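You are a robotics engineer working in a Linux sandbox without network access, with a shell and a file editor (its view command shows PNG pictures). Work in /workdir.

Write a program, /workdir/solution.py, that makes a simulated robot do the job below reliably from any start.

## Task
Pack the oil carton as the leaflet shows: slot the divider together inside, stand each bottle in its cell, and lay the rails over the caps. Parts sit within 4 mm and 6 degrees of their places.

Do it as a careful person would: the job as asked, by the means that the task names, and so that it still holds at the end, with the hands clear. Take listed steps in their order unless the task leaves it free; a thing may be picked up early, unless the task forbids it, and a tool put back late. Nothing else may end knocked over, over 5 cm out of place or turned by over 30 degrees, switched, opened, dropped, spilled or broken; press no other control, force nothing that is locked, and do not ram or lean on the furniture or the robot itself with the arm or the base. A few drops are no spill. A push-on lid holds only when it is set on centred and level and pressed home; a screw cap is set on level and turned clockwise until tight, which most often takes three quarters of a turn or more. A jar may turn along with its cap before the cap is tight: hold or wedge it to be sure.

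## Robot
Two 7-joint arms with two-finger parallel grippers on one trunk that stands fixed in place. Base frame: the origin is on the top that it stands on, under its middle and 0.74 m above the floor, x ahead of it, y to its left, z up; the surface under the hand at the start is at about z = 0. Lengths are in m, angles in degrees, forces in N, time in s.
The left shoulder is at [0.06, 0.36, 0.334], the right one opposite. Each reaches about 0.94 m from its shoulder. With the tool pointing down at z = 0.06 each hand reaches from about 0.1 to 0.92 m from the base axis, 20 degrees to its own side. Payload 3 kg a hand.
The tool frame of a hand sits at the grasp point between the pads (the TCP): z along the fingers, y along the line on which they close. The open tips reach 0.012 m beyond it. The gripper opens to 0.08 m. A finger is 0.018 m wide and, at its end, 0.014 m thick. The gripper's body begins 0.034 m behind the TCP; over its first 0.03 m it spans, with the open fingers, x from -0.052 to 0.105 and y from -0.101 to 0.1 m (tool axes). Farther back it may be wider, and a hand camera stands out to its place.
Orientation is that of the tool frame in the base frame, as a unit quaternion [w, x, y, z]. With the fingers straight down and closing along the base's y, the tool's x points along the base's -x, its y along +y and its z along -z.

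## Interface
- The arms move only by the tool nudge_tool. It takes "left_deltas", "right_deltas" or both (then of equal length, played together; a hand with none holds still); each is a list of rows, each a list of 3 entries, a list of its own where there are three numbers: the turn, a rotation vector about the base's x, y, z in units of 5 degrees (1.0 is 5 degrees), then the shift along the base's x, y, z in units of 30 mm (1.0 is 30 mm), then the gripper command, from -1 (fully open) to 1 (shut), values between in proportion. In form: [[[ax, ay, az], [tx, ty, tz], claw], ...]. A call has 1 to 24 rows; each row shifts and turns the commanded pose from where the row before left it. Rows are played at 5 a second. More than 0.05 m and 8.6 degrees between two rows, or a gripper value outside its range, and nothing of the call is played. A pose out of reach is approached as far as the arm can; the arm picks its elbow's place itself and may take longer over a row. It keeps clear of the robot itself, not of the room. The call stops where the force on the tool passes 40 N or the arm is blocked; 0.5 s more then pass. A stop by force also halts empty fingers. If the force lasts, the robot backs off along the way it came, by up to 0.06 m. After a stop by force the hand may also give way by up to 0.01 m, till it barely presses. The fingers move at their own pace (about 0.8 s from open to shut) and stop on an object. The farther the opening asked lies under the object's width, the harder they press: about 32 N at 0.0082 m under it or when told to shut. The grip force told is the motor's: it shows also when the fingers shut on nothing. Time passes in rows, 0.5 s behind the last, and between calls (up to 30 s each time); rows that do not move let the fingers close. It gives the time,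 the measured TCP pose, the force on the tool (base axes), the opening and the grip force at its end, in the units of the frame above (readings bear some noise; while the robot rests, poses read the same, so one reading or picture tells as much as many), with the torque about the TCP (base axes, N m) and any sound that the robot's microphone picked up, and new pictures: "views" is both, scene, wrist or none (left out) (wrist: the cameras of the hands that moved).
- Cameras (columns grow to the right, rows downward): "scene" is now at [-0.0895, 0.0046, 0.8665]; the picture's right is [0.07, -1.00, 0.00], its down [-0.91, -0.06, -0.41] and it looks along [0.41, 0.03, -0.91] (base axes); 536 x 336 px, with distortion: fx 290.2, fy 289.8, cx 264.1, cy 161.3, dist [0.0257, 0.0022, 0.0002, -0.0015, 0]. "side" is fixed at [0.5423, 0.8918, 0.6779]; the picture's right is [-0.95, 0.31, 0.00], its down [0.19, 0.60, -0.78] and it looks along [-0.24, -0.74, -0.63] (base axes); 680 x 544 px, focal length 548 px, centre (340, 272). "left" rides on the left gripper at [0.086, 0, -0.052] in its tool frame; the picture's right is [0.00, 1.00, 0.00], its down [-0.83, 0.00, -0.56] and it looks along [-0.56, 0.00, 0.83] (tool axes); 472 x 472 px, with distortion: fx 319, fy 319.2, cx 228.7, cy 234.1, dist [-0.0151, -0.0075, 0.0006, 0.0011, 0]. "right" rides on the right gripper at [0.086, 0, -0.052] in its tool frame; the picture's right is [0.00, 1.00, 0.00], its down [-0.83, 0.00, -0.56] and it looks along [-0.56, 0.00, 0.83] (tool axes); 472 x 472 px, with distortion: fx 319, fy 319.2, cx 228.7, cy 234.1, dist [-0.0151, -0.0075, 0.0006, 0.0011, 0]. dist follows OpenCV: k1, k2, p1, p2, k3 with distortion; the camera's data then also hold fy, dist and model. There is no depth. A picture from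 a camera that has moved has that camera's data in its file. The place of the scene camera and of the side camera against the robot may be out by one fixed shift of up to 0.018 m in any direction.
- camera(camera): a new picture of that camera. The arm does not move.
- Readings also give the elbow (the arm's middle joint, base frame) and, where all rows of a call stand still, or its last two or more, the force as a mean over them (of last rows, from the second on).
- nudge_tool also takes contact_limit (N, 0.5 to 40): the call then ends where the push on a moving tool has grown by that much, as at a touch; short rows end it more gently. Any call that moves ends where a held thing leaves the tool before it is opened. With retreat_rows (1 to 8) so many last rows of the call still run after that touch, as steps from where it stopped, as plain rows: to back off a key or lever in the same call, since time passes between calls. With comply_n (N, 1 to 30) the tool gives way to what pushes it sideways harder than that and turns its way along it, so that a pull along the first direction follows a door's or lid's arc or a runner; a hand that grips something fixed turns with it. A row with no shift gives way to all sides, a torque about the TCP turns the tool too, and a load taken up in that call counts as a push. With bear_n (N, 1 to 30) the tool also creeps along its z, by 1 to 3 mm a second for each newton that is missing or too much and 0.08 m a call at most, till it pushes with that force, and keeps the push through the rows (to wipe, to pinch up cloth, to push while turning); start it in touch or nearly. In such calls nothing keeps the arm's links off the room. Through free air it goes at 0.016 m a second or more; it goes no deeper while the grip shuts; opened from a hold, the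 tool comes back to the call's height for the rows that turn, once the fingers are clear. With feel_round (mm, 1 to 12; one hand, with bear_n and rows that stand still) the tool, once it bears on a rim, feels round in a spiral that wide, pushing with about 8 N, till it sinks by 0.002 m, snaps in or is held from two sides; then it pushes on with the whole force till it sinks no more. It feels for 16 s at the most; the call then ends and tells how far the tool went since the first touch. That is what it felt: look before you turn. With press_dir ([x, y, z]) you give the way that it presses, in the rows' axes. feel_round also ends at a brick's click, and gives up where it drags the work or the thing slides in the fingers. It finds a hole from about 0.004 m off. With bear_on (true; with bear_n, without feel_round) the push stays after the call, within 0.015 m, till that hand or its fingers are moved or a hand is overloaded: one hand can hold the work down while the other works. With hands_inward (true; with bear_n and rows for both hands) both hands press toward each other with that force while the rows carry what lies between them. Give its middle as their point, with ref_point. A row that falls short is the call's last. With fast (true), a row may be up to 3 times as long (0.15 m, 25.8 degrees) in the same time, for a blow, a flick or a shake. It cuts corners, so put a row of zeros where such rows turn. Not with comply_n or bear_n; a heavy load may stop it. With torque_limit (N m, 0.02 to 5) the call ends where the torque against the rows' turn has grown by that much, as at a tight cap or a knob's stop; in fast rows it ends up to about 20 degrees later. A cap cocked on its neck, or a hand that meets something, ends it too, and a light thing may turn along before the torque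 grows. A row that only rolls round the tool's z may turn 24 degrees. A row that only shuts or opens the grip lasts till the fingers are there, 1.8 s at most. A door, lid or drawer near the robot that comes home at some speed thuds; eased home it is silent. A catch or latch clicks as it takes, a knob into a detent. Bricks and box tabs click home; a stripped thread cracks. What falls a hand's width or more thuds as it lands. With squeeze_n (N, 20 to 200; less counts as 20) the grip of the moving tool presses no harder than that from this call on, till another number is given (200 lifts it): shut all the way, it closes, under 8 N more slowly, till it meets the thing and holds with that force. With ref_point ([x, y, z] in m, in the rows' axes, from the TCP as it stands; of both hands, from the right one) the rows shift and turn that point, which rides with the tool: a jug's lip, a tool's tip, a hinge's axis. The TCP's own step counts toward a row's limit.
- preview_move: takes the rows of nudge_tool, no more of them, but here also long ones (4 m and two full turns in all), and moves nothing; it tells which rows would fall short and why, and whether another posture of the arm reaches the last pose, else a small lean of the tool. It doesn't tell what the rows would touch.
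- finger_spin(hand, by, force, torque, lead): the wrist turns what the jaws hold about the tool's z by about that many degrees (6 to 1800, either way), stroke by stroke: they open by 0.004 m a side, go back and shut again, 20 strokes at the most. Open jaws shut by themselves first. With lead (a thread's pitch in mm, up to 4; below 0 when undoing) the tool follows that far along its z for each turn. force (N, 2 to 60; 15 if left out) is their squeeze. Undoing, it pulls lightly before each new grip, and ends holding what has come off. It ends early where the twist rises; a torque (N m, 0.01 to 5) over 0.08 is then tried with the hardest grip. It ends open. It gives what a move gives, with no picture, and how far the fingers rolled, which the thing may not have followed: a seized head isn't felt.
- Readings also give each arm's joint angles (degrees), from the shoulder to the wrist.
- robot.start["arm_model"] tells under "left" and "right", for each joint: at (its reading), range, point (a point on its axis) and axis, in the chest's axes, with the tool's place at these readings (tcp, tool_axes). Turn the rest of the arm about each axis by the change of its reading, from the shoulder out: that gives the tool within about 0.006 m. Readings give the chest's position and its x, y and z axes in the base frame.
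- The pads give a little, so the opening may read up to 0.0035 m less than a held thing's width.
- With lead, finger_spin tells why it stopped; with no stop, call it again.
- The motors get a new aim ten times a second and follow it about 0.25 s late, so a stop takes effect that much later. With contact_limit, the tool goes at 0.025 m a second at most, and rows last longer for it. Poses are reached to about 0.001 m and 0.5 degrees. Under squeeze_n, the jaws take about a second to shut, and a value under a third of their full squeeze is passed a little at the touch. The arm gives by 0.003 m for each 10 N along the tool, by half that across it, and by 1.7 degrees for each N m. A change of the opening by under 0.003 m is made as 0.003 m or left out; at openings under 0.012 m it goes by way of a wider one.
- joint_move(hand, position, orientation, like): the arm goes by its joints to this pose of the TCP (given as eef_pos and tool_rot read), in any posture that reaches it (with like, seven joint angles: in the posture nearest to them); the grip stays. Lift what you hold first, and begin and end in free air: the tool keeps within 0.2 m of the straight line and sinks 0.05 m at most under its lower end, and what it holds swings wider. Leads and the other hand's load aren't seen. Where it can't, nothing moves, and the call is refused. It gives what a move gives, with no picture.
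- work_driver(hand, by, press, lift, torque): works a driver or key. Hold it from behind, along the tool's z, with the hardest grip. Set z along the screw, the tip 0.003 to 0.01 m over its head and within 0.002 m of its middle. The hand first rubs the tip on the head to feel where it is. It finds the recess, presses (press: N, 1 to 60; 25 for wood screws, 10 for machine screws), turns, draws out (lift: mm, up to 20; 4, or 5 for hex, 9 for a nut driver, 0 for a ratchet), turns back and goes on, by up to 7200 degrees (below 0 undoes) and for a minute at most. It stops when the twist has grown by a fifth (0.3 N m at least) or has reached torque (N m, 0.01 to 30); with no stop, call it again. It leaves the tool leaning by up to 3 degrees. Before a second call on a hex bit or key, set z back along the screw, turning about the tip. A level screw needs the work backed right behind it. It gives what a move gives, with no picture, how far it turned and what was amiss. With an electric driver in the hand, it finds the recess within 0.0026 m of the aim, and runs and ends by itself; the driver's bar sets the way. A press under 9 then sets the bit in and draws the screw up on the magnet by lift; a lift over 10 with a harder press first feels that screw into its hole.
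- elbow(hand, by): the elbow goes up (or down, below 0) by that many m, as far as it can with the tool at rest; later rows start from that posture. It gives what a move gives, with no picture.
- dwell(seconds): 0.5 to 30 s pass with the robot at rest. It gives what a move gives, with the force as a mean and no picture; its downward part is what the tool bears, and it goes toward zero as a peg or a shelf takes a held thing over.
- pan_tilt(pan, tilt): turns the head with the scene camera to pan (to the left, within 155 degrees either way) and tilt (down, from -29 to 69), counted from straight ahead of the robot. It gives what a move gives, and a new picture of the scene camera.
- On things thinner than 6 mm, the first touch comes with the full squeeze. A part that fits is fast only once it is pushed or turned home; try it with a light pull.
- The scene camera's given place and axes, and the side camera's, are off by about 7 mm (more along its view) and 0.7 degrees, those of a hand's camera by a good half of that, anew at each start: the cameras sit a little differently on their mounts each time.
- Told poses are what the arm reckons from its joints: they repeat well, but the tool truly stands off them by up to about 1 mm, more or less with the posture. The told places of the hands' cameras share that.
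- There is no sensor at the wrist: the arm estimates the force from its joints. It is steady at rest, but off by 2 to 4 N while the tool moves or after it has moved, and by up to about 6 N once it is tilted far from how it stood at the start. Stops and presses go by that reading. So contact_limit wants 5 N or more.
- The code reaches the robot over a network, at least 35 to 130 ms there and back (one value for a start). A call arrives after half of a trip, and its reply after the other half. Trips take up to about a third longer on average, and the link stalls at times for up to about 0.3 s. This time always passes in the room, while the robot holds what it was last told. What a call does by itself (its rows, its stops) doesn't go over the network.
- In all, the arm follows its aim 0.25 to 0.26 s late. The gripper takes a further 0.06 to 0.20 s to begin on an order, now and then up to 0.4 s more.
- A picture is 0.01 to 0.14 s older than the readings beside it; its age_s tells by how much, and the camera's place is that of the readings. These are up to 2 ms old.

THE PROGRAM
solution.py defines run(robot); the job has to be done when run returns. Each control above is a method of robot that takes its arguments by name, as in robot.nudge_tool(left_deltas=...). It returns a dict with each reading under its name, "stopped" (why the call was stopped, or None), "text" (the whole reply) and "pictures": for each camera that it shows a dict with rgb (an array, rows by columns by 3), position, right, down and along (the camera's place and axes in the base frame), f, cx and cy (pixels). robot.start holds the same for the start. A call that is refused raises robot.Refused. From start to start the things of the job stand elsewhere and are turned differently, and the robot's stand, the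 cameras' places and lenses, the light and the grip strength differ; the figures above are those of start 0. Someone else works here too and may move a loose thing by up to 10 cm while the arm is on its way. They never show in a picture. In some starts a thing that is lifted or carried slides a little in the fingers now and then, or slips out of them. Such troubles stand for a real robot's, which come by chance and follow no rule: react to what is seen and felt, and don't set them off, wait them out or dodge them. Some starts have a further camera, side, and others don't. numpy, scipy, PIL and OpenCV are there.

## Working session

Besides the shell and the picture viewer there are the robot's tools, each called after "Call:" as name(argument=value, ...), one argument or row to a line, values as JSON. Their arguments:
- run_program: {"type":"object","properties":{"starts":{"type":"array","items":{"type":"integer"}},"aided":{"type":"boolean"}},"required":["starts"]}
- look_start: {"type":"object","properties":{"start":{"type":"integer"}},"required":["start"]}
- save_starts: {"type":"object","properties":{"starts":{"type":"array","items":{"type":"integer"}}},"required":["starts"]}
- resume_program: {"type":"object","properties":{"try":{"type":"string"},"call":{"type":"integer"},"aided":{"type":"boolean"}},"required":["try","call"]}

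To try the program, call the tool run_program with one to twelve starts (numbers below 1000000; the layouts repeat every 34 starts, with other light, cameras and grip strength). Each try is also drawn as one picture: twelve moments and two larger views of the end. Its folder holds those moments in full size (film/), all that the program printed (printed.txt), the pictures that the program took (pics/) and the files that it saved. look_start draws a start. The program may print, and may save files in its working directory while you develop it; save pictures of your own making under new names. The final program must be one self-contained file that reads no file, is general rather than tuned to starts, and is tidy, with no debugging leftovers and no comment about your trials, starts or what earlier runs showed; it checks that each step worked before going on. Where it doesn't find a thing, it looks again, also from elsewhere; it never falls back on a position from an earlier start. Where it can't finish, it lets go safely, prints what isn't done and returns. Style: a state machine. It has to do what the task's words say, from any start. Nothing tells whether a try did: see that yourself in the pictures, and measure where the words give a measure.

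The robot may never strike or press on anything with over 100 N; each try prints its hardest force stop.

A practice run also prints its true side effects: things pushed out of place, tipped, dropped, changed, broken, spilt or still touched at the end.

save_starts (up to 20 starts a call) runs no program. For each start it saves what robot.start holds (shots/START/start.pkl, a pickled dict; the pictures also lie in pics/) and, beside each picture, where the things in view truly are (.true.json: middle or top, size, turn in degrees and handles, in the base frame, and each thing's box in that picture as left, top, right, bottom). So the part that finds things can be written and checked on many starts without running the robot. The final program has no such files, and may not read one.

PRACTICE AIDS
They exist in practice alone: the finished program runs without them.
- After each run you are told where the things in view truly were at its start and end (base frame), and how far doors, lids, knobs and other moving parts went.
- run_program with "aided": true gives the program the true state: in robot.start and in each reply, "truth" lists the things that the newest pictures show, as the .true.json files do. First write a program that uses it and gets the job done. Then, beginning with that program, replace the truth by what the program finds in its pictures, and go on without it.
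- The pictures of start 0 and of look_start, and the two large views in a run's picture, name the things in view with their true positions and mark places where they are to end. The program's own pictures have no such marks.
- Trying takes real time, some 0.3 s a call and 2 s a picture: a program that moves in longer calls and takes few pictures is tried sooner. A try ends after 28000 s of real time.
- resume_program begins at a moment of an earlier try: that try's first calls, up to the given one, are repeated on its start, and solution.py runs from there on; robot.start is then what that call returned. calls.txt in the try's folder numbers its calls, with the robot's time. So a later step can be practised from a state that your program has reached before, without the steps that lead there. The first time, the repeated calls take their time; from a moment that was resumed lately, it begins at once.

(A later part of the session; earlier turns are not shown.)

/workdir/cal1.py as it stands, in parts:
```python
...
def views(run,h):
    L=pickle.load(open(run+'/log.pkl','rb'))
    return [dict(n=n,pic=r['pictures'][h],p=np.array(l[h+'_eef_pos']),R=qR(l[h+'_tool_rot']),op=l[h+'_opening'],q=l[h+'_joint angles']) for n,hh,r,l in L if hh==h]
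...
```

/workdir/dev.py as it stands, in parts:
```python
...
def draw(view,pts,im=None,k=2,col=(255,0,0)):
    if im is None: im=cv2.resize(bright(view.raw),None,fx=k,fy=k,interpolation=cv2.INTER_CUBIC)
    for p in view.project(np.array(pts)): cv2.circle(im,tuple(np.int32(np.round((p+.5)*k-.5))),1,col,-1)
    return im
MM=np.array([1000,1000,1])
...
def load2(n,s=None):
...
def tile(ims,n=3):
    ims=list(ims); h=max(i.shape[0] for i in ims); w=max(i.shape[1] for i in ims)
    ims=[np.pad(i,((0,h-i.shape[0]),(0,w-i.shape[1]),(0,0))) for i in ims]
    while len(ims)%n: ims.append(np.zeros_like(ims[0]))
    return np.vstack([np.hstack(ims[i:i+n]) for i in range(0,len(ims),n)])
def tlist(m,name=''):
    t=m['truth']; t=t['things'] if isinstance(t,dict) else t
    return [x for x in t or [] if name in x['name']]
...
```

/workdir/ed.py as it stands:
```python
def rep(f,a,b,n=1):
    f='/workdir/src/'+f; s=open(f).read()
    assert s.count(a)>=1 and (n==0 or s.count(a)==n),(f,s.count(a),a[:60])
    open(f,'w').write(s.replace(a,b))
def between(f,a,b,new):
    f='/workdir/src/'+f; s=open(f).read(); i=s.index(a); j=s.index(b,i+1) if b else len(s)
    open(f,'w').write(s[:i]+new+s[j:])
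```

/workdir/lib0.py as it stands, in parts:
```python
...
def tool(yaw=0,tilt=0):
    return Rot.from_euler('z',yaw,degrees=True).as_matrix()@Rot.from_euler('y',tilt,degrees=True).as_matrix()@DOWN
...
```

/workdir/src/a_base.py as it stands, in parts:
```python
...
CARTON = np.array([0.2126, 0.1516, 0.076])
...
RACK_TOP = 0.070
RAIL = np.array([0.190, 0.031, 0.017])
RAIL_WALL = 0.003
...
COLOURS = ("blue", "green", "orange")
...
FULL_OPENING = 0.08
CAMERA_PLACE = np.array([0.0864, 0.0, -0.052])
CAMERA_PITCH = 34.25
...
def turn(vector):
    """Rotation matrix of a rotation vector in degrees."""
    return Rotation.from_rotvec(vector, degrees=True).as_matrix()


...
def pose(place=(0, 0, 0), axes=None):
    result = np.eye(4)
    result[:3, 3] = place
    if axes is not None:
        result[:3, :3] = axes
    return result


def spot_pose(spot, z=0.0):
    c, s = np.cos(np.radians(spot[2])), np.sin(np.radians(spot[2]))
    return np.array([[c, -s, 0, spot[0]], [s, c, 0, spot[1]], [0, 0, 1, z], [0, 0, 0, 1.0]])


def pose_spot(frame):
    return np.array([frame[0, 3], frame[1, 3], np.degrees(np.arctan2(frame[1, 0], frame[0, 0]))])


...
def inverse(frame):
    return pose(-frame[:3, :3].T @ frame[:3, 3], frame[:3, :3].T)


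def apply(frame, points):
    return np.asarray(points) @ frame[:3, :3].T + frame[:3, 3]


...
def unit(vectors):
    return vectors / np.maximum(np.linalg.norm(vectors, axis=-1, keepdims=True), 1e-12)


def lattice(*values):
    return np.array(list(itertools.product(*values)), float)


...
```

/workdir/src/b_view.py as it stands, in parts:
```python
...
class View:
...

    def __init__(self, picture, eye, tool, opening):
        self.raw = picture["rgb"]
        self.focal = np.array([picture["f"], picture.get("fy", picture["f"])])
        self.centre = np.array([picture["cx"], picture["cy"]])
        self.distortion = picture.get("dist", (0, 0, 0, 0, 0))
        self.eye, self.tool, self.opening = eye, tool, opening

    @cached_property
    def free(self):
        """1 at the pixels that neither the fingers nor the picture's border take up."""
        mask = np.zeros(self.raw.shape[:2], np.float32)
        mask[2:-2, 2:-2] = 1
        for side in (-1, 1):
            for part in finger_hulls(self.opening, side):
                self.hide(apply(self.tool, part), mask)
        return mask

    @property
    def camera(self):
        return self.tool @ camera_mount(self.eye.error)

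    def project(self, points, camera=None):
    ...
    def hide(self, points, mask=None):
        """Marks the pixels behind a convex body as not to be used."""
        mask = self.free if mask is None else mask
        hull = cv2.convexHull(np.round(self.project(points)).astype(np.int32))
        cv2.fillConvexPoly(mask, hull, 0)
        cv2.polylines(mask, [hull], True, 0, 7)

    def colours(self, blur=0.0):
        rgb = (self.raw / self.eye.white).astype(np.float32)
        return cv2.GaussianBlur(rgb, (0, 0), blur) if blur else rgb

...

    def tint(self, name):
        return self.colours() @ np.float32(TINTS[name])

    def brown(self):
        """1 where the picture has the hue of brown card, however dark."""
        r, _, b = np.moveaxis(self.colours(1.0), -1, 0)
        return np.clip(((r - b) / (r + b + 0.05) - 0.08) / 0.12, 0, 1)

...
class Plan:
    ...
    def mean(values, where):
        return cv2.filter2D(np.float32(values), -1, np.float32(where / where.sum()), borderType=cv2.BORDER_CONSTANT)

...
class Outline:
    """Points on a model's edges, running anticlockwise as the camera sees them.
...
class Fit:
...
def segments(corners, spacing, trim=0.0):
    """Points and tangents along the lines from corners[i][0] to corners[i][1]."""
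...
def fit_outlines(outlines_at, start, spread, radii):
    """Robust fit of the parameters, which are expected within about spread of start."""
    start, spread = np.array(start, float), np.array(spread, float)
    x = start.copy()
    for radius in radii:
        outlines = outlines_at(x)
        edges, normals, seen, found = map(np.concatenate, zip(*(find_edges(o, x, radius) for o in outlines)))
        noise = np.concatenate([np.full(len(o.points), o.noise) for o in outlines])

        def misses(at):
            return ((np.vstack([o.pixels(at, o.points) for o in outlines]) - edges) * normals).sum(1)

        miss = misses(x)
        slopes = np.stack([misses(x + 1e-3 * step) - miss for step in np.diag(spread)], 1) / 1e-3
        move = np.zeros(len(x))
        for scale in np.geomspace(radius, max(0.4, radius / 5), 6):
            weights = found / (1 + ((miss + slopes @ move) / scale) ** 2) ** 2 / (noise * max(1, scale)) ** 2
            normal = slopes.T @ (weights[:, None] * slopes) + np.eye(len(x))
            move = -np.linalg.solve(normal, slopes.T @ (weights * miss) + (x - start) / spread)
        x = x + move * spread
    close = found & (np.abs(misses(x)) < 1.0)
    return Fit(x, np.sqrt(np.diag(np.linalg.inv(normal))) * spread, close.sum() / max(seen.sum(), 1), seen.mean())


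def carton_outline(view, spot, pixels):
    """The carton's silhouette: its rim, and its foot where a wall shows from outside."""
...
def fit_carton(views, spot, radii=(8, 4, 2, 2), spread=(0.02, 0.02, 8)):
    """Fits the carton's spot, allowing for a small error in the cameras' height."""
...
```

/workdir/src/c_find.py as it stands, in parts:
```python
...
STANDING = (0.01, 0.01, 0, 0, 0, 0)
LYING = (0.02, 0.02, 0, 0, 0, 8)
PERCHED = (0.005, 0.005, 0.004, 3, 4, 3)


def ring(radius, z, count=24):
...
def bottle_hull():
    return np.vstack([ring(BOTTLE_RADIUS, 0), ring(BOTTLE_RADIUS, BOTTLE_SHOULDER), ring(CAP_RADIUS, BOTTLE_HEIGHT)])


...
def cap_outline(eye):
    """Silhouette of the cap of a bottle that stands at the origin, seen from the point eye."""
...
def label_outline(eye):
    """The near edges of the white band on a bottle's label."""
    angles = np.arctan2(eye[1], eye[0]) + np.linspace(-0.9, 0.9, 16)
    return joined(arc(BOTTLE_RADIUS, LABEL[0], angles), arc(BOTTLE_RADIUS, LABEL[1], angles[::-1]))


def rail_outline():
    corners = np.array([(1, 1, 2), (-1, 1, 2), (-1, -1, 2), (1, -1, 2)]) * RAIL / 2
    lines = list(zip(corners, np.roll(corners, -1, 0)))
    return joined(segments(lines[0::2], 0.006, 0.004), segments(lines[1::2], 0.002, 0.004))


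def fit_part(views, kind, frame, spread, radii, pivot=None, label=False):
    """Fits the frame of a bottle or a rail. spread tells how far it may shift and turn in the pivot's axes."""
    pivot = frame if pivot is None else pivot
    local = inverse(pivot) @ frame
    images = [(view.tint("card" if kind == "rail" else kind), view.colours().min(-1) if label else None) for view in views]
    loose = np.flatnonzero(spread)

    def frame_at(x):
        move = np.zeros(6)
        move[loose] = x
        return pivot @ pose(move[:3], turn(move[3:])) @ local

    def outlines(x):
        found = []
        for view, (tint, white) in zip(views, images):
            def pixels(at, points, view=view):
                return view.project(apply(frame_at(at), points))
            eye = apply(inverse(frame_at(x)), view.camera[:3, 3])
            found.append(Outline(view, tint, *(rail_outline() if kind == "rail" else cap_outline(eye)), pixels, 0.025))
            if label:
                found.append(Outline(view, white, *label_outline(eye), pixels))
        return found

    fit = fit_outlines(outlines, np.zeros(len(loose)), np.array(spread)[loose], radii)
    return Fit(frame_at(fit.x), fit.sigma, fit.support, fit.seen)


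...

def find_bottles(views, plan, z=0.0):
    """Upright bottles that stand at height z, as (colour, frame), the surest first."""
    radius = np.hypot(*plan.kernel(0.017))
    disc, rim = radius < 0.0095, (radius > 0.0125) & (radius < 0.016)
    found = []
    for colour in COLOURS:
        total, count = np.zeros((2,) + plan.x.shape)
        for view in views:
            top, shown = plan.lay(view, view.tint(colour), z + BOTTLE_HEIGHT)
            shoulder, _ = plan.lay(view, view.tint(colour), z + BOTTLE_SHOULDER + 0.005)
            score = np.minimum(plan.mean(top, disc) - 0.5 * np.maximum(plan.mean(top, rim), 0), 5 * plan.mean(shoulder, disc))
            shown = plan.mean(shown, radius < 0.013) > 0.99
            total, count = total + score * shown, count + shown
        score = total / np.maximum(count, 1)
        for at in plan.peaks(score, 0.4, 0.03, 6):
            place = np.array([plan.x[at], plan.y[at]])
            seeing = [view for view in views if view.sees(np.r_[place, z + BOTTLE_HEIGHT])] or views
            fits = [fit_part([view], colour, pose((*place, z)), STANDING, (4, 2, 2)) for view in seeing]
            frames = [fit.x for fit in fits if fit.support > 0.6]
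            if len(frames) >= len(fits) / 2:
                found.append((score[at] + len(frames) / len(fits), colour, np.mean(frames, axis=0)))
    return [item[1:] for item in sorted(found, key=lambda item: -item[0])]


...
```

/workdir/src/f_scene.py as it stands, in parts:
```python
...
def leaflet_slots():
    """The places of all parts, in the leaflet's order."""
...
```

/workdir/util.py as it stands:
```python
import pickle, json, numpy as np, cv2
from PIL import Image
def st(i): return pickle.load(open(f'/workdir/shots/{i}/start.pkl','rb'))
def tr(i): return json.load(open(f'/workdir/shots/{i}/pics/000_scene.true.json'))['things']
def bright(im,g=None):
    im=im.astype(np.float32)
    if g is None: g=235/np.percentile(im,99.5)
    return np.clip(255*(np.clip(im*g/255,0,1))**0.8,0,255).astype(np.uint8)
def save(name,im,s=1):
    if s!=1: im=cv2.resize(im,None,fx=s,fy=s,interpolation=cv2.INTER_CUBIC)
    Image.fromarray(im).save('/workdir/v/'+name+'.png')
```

View /workdir/v/a.png

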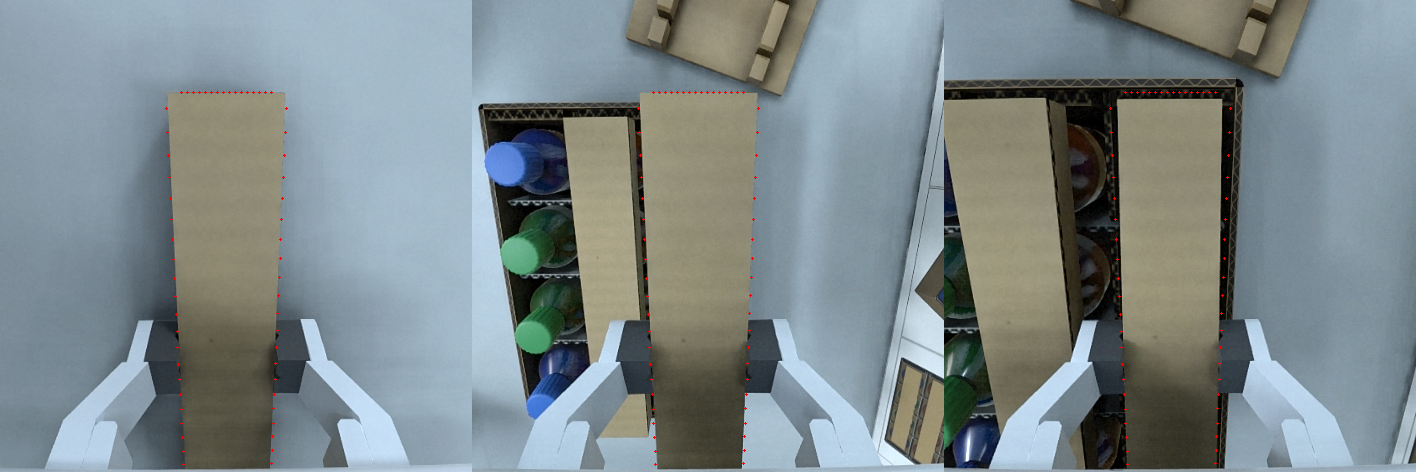

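```bash
cd /workdir && cat > p.py <<'EOF'
from ed import *
rep('c_find.py','''def rail_outline():
    corners = np.array([(1, 1, 2), (-1, 1, 2), (-1, -1, 2), (1, -1, 2)]) * RAIL / 2
''','''def rail_outline(width):
    corners = np.array([(1, 1, 2), (-1, 1, 2), (-1, -1, 2), (1, -1, 2)]) * (RAIL[0], width, RAIL[2]) / 2
''')
between('c_find.py','def fit_part(','def find_bottles(','''def fit_part(views, kind, frame, spread, radii, held=False):
    """Fits the frame of a bottle or a rail. A held one shifts and turns in the tool's axes, and a held rail gives a little."""
    pivot = views[0].tool if held else frame
    local = inverse(pivot) @ frame
    loose = np.flatnonzero(spread)
    tints = [view.tint("card" if kind == "rail" else kind) for view in views]

    def frame_at(x):
        move = np.zeros(6)
        move[loose] = x
        return pivot @ pose(move[:3], turn(move[3:])) @ local

    def outlines(x):
        for view, tint in zip(views, tints):
            def pixels(at, points, view=view):
                return view.project(apply(frame_at(at), points))
            eye = apply(inverse(frame_at(x)), view.camera[:3, 3])
            if kind == "rail":
                yield Outline(view, tint, *rail_outline(view.opening + PAD_GIVE if held else RAIL[1]), pixels, 0.025)
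            else:
                yield Outline(view, tint, *cap_outline(eye), pixels, 0.025)
                if held:
                    yield Outline(view, view.whiteness, *label_outline(eye), pixels)

    fit = fit_outlines(outlines, np.zeros(len(loose)), np.array(spread)[loose], radii)
    return Fit(frame_at(fit.x), fit.sigma, fit.support, fit.seen)


def fit_held(view, kind, in_hand):
    """Fits the frame of a held bottle or rail, which may have slid and turned between the pads."""
    def fit_from(depth, pitch):
        start = view.tool @ pose((0, 0, depth), turn([0, pitch, 0])) @ in_hand
        return fit_part([view], kind, start, HELD, (14, 8, 4, 2, 2), held=True)

    fits = [fit_from(0, 0)]
    if fits[0].support < 0.8:
        fits += [fit_from(*start) for start in lattice((0, 0.007), range(-24, 25, 6))]
    return max(fits, key=lambda fit: fit.support * fit.seen)


''')
rep('c_find.py','PERCHED = (0.005, 0.005, 0.004, 3, 4, 3)\n','PERCHED = (0.005, 0.005, 0.004, 3, 4, 3)\nHELD = (0.003, 0.0004, 0.003, 0.3, 5, 0.4)\n')
rep('a_base.py','CAMERA_PLACE =','PAD_GIVE = 0.0006\nCAMERA_PLACE =')
rep('a_base.py','RAIL = np.array([0.190, 0.031, 0.017])','RAIL = np.array([0.190, 0.031, 0.0173])')
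rep('b_view.py','outlines = outlines_at(x)','outlines = list(outlines_at(x))')
rep('b_view.py','''    def tint(self, name):''','''    @cached_property
    def whiteness(self):
        return self.colours().min(-1)

    def tint(self, name):''')
EOF
python p.py && cat > t.py <<'EOF'
from dev import *
rows=[]; cs=[]
for s in (0,3,5,7,10,12):
    V,D=load2(9,s); M=D['views']; SL=leaflet_slots()
    idx=[i for i,m in enumerate(M) if m['state']=='VERIFY' and m['kind'] in COLOURS]
    c0=np.median([M[i]['carton'] for i in idx],0)
    def cfit(v,n):
        for sl in SL[5:n]: v.hide(apply(spot_pose(c0)@sl.frame,bottle_hull()[24:]))
        if v.m['in_hand'] is not None: v.hide(apply(v.tool@v.m['in_hand'],bottle_hull()))
        f=fit_carton([v],c0,(6,3,2,2),(0.002,0.002,1)); cs.append(np.r_[(f.x-c0)*MM,f.sigma*MM,f.support,f.seen]); return f.x
    for i in idx:
        k=M[i]['kind']; sl=M[i]['slot']; h=V[i-2]; b=V[i-1]; v=V[i]
        ih=inverse(h.tool)@fit_held(h,k,h.m['in_hand']).x
        ch=cfit(V[i-2],sl); cv=cfit(V[i],sl+1)
        f=fit_part([v],k,spot_pose(cv)@SL[sl].frame,STANDING,(8,4,2,2))
        ax=spot_pose((0,0,pose_spot(b.tool@ih)[2]))[:2,:2]
        got=f.x[:2,3]
        rows.append(np.r_[(got-(b.tool@h.m['in_hand'])[:2,3])@ax,(got-(b.tool@ih)[:2,3])@ax,(got-cv[:2]-(b.tool@ih)[:2,3]+ch[:2])@ax,(got-cv[:2]-(b.tool@h.m['in_hand'])[:2,3]+ch[:2])@ax]*1000)
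r=np.array(rows); print('nominal, fitted, fitted+carton, nominal+carton\n',r.mean(0),'\n',r.std(0),'\n',np.abs(r).max(0))
cs=np.array(cs); print(cs.mean(0),cs.std(0),cs.max(0),cs.min(0),sep='\n')
EOF
python t.py
```

```text
nominal, fitted, fitted+carton, nominal+carton
 [ 0.01 -0.05  0.43 -0.03  0.44 -0.02  0.02 -0.04] 
 [0.37 0.44 0.32 0.37 0.39 0.49 0.42 0.54] 
 [0.78 1.35 1.53 1.22 1.97 2.06 1.87 2.04]
[0.07 0.08 0.02 0.23 0.26 0.14 0.96 0.62]
[0.59 0.43 0.1  0.14 0.17 0.06 0.07 0.16]
[4.18 1.05 0.47 0.72 0.78 0.37 1.   0.95]
[-0.97 -2.87 -0.19  0.08  0.09  0.06  0.66  0.23]
```

```bash
cd /workdir && cat > t.py <<'EOF'
from dev import *
ims=[]
for s in (0,3,5,7,10,12):
    V,D=load2(9,s); M=D['views']; SL=leaflet_slots()
    idx=[i for i,m in enumerate(M) if m['state']=='VERIFY' and m['kind'] in COLOURS]
    c0=np.median([M[i]['carton'] for i in idx],0)
    for j in idx:
      for i,n in ((j-2,M[j]['slot']),(j,M[j]['slot']+1)):
        v=V[i]
        for sl in SL[5:n]: v.hide(apply(spot_pose(c0)@sl.frame,bottle_hull()[24:]))
        if v.m['in_hand'] is not None: v.hide(apply(v.tool@v.m['in_hand'],bottle_hull()))
        f=fit_carton([v],c0,(6,3,2,2),(0.002,0.002,1))
        if np.abs((f.x-c0)[:2]).max()>0.001:
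            print(s,i,v.m['hand'],(f.x-c0)*MM,f.sigma*MM,round(f.support,2),round(f.seen,2),tlist(v.m,'carton')[0]['centre'],c0*MM)
            if np.abs((f.x-c0)[:2]).max()>0.0015: ims.append(draw(v,np.vstack([apply(spot_pose(f.x),o.points[::2]) for o in carton_outline(v,f.x,None)]),k=1))
save('a',tile(ims[:3]))
EOF
python t.py
```

```text
7 54 left [ 3.62  0.17 -0.14] [0.5  0.63 0.32] 0.71 0.68 [0.34, 0.013, 0.038] [339.94  12.25   1.63]
7 56 left [ 4.18  0.67 -0.03] [0.5  0.34 0.18] 0.96 0.84 [0.34, 0.013, 0.038] [339.94  12.25   1.63]
10 56 right [ 0.64 -2.87 -0.07] [0.37 0.53 0.17] 0.72 0.87 [0.304, 0.029, 0.038] [303.99  28.64  90.48]
12 60 right [-0.11  1.05  0.24] [0.16 0.34 0.2 ] 0.94 0.43 [0.259, 0.171, 0.038] [258.71 170.92  90.12]
```

View /workdir/v/a.png

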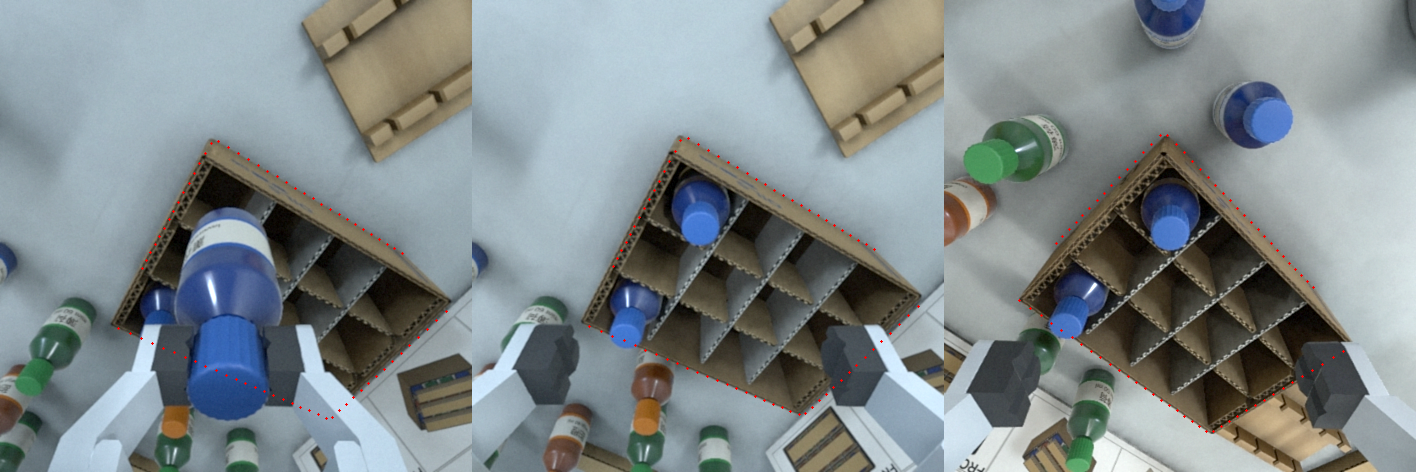

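```bash
cd /workdir && cat > t.py <<'EOF'
import dev
from dev import *
data=[]
for s in (0,3,4,5,7,9,10,12):
    V,D=load2(9,s); M=D['views']; SL=leaflet_slots()
    idx=[i for i,m in enumerate(M) if m['state']=='VERIFY' and m['kind'] in COLOURS]
    c0=np.median([M[i]['carton'] for i in idx],0)
    for j in idx:
      for i,n in ((j-2,M[j]['slot']),(j,M[j]['slot']+1)):
        v=V[i]
        for sl in SL[5:n]: v.hide(apply(spot_pose(c0)@sl.frame,bottle_hull()[24:]))
        if v.m['in_hand'] is not None: v.hide(apply(v.tool@v.m['in_hand'],bottle_hull()))
        v.card=v.tint('card'); v.br=v.brown()
        data.append((v,c0))
def mk(img,noise,shadow,rimtoo):
  def carton_outline(view, spot, pixels):
    eye = apply(inverse(spot_pose(spot)), view.camera[:3, 3])
    corners = np.array([(1, 1), (-1, 1), (-1, -1), (1, -1)]) * CARTON[:2] / 2
    outlines = []
    for a, b in zip(corners, np.roll(corners, -1, 0)):
        middle = (a + b) / 2
        out=(eye[:2] - middle) @ unit(middle)
        if out>0: outlines.append(Outline(view, img(view), *segments([np.c_[[a, b] + shadow * unit(middle), (0, 0)]], 0.005, 0.004), pixels, noise=noise,least_step=0.025))
        if out<=0 or out>rimtoo: outlines.append(Outline(view, view.not_blue, *segments([np.c_[[a, b], (CARTON[2],) * 2]], 0.005, 0.004), pixels, noise=1 if out<=0 else 2))
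    return outlines
  return carton_outline
rng=np.random.default_rng(0); P=rng.normal(size=(len(data),3))*(.001,.001,.3)
for name,a in dict(blue=(lambda v:v.not_blue,4,.00045,9),card=(lambda v:v.card,2,0,9),card4=(lambda v:v.card,4,0,9),cardm=(lambda v:v.card,2,-0.0004,9),clip=(lambda v:np.minimum(v.not_blue,-0.45),3,0.00045,9),mix=(lambda v:v.card+np.minimum(v.not_blue,-0.45),2,0.0002,9),cardrim=(lambda v:v.card,3,0,0.03)).items():
    dev.carton_outline=mk(*a); r=[]
    for (v,c0),p in zip(data,P):
        f=fit_carton([v],c0+p,(6,3,2,2),(0.002,0.002,1)); r.append(np.r_[(f.x-c0)*MM,f.support])
    r=np.array(r); e=np.hypot(r[:,0],r[:,1]); print(name,'rms %.2f p90 %.2f'%(np.sqrt((e**2).mean()),np.percentile(e,90)),np.sort(e)[-5:],'sup',r[:,3].mean().round(2),r[:,3].min().round(2))
EOF
python t.py
```

```text
blue rms 0.69 p90 0.76 [0.96 1.   1.06 3.61 4.52] sup 0.96 0.64
card rms 0.69 p90 0.77 [0.96 1.   1.06 3.74 4.44] sup 0.97 0.62
card4 rms 0.69 p90 0.76 [0.96 1.   1.06 3.63 4.47] sup 0.96 0.63
cardm rms 0.73 p90 0.89 [1.1  1.14 1.34 3.62 4.36] sup 0.94 0.57
clip rms 0.83 p90 0.88 [2.84 2.89 3.3  3.63 4.47] sup 0.93 0.6
mix rms 0.68 p90 0.77 [1.   1.   1.06 3.78 4.42] sup 0.98 0.76
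cardrim rms 0.70 p90 0.80 [0.96 1.   1.06 3.75 4.55] sup 0.95 0.63
```

```bash
cd /workdir && grep " v5[456] " runs/009_start7/out.txt | cut -c1-120; cat > t.py <<'EOF'
from dev import *
V,D=load2(9,7); c0=np.array([.33994,.01225,1.63]); v=V[56]
print(apply(inverse(spot_pose(c0)),v.camera[:3,3]))
im=draw(v,np.vstack([apply(spot_pose(c0),o.points) for o in carton_outline(v,c0,None)]),k=3)
save('a',im[350:1300,300:1416])
EOF
python t.py
```

```text
#157 v54 carton [ 3.97 -0.78 -0.22] [0.27 0.86 0.4 ] 0.35 0.7
#158 v54 at lean [ 0.1  -1.18 -0.27]
#160 v54 at seat [ 0.17  0.63 -0.26] None
#165 v56 carton [0.64 0.83 0.18] [0.37 0.19 0.18] 0.91 0.9
#165 v56 verify [-0.87 -0.68] 1.0
#165 v56 -- CHOOSE
#165 v56 plan blue right 3.1 hold 0 [ 560.26 -304.22] [  5.   3.   2. 135.  -0.  41. -39.]
[-0.11  0.11  0.27]
```

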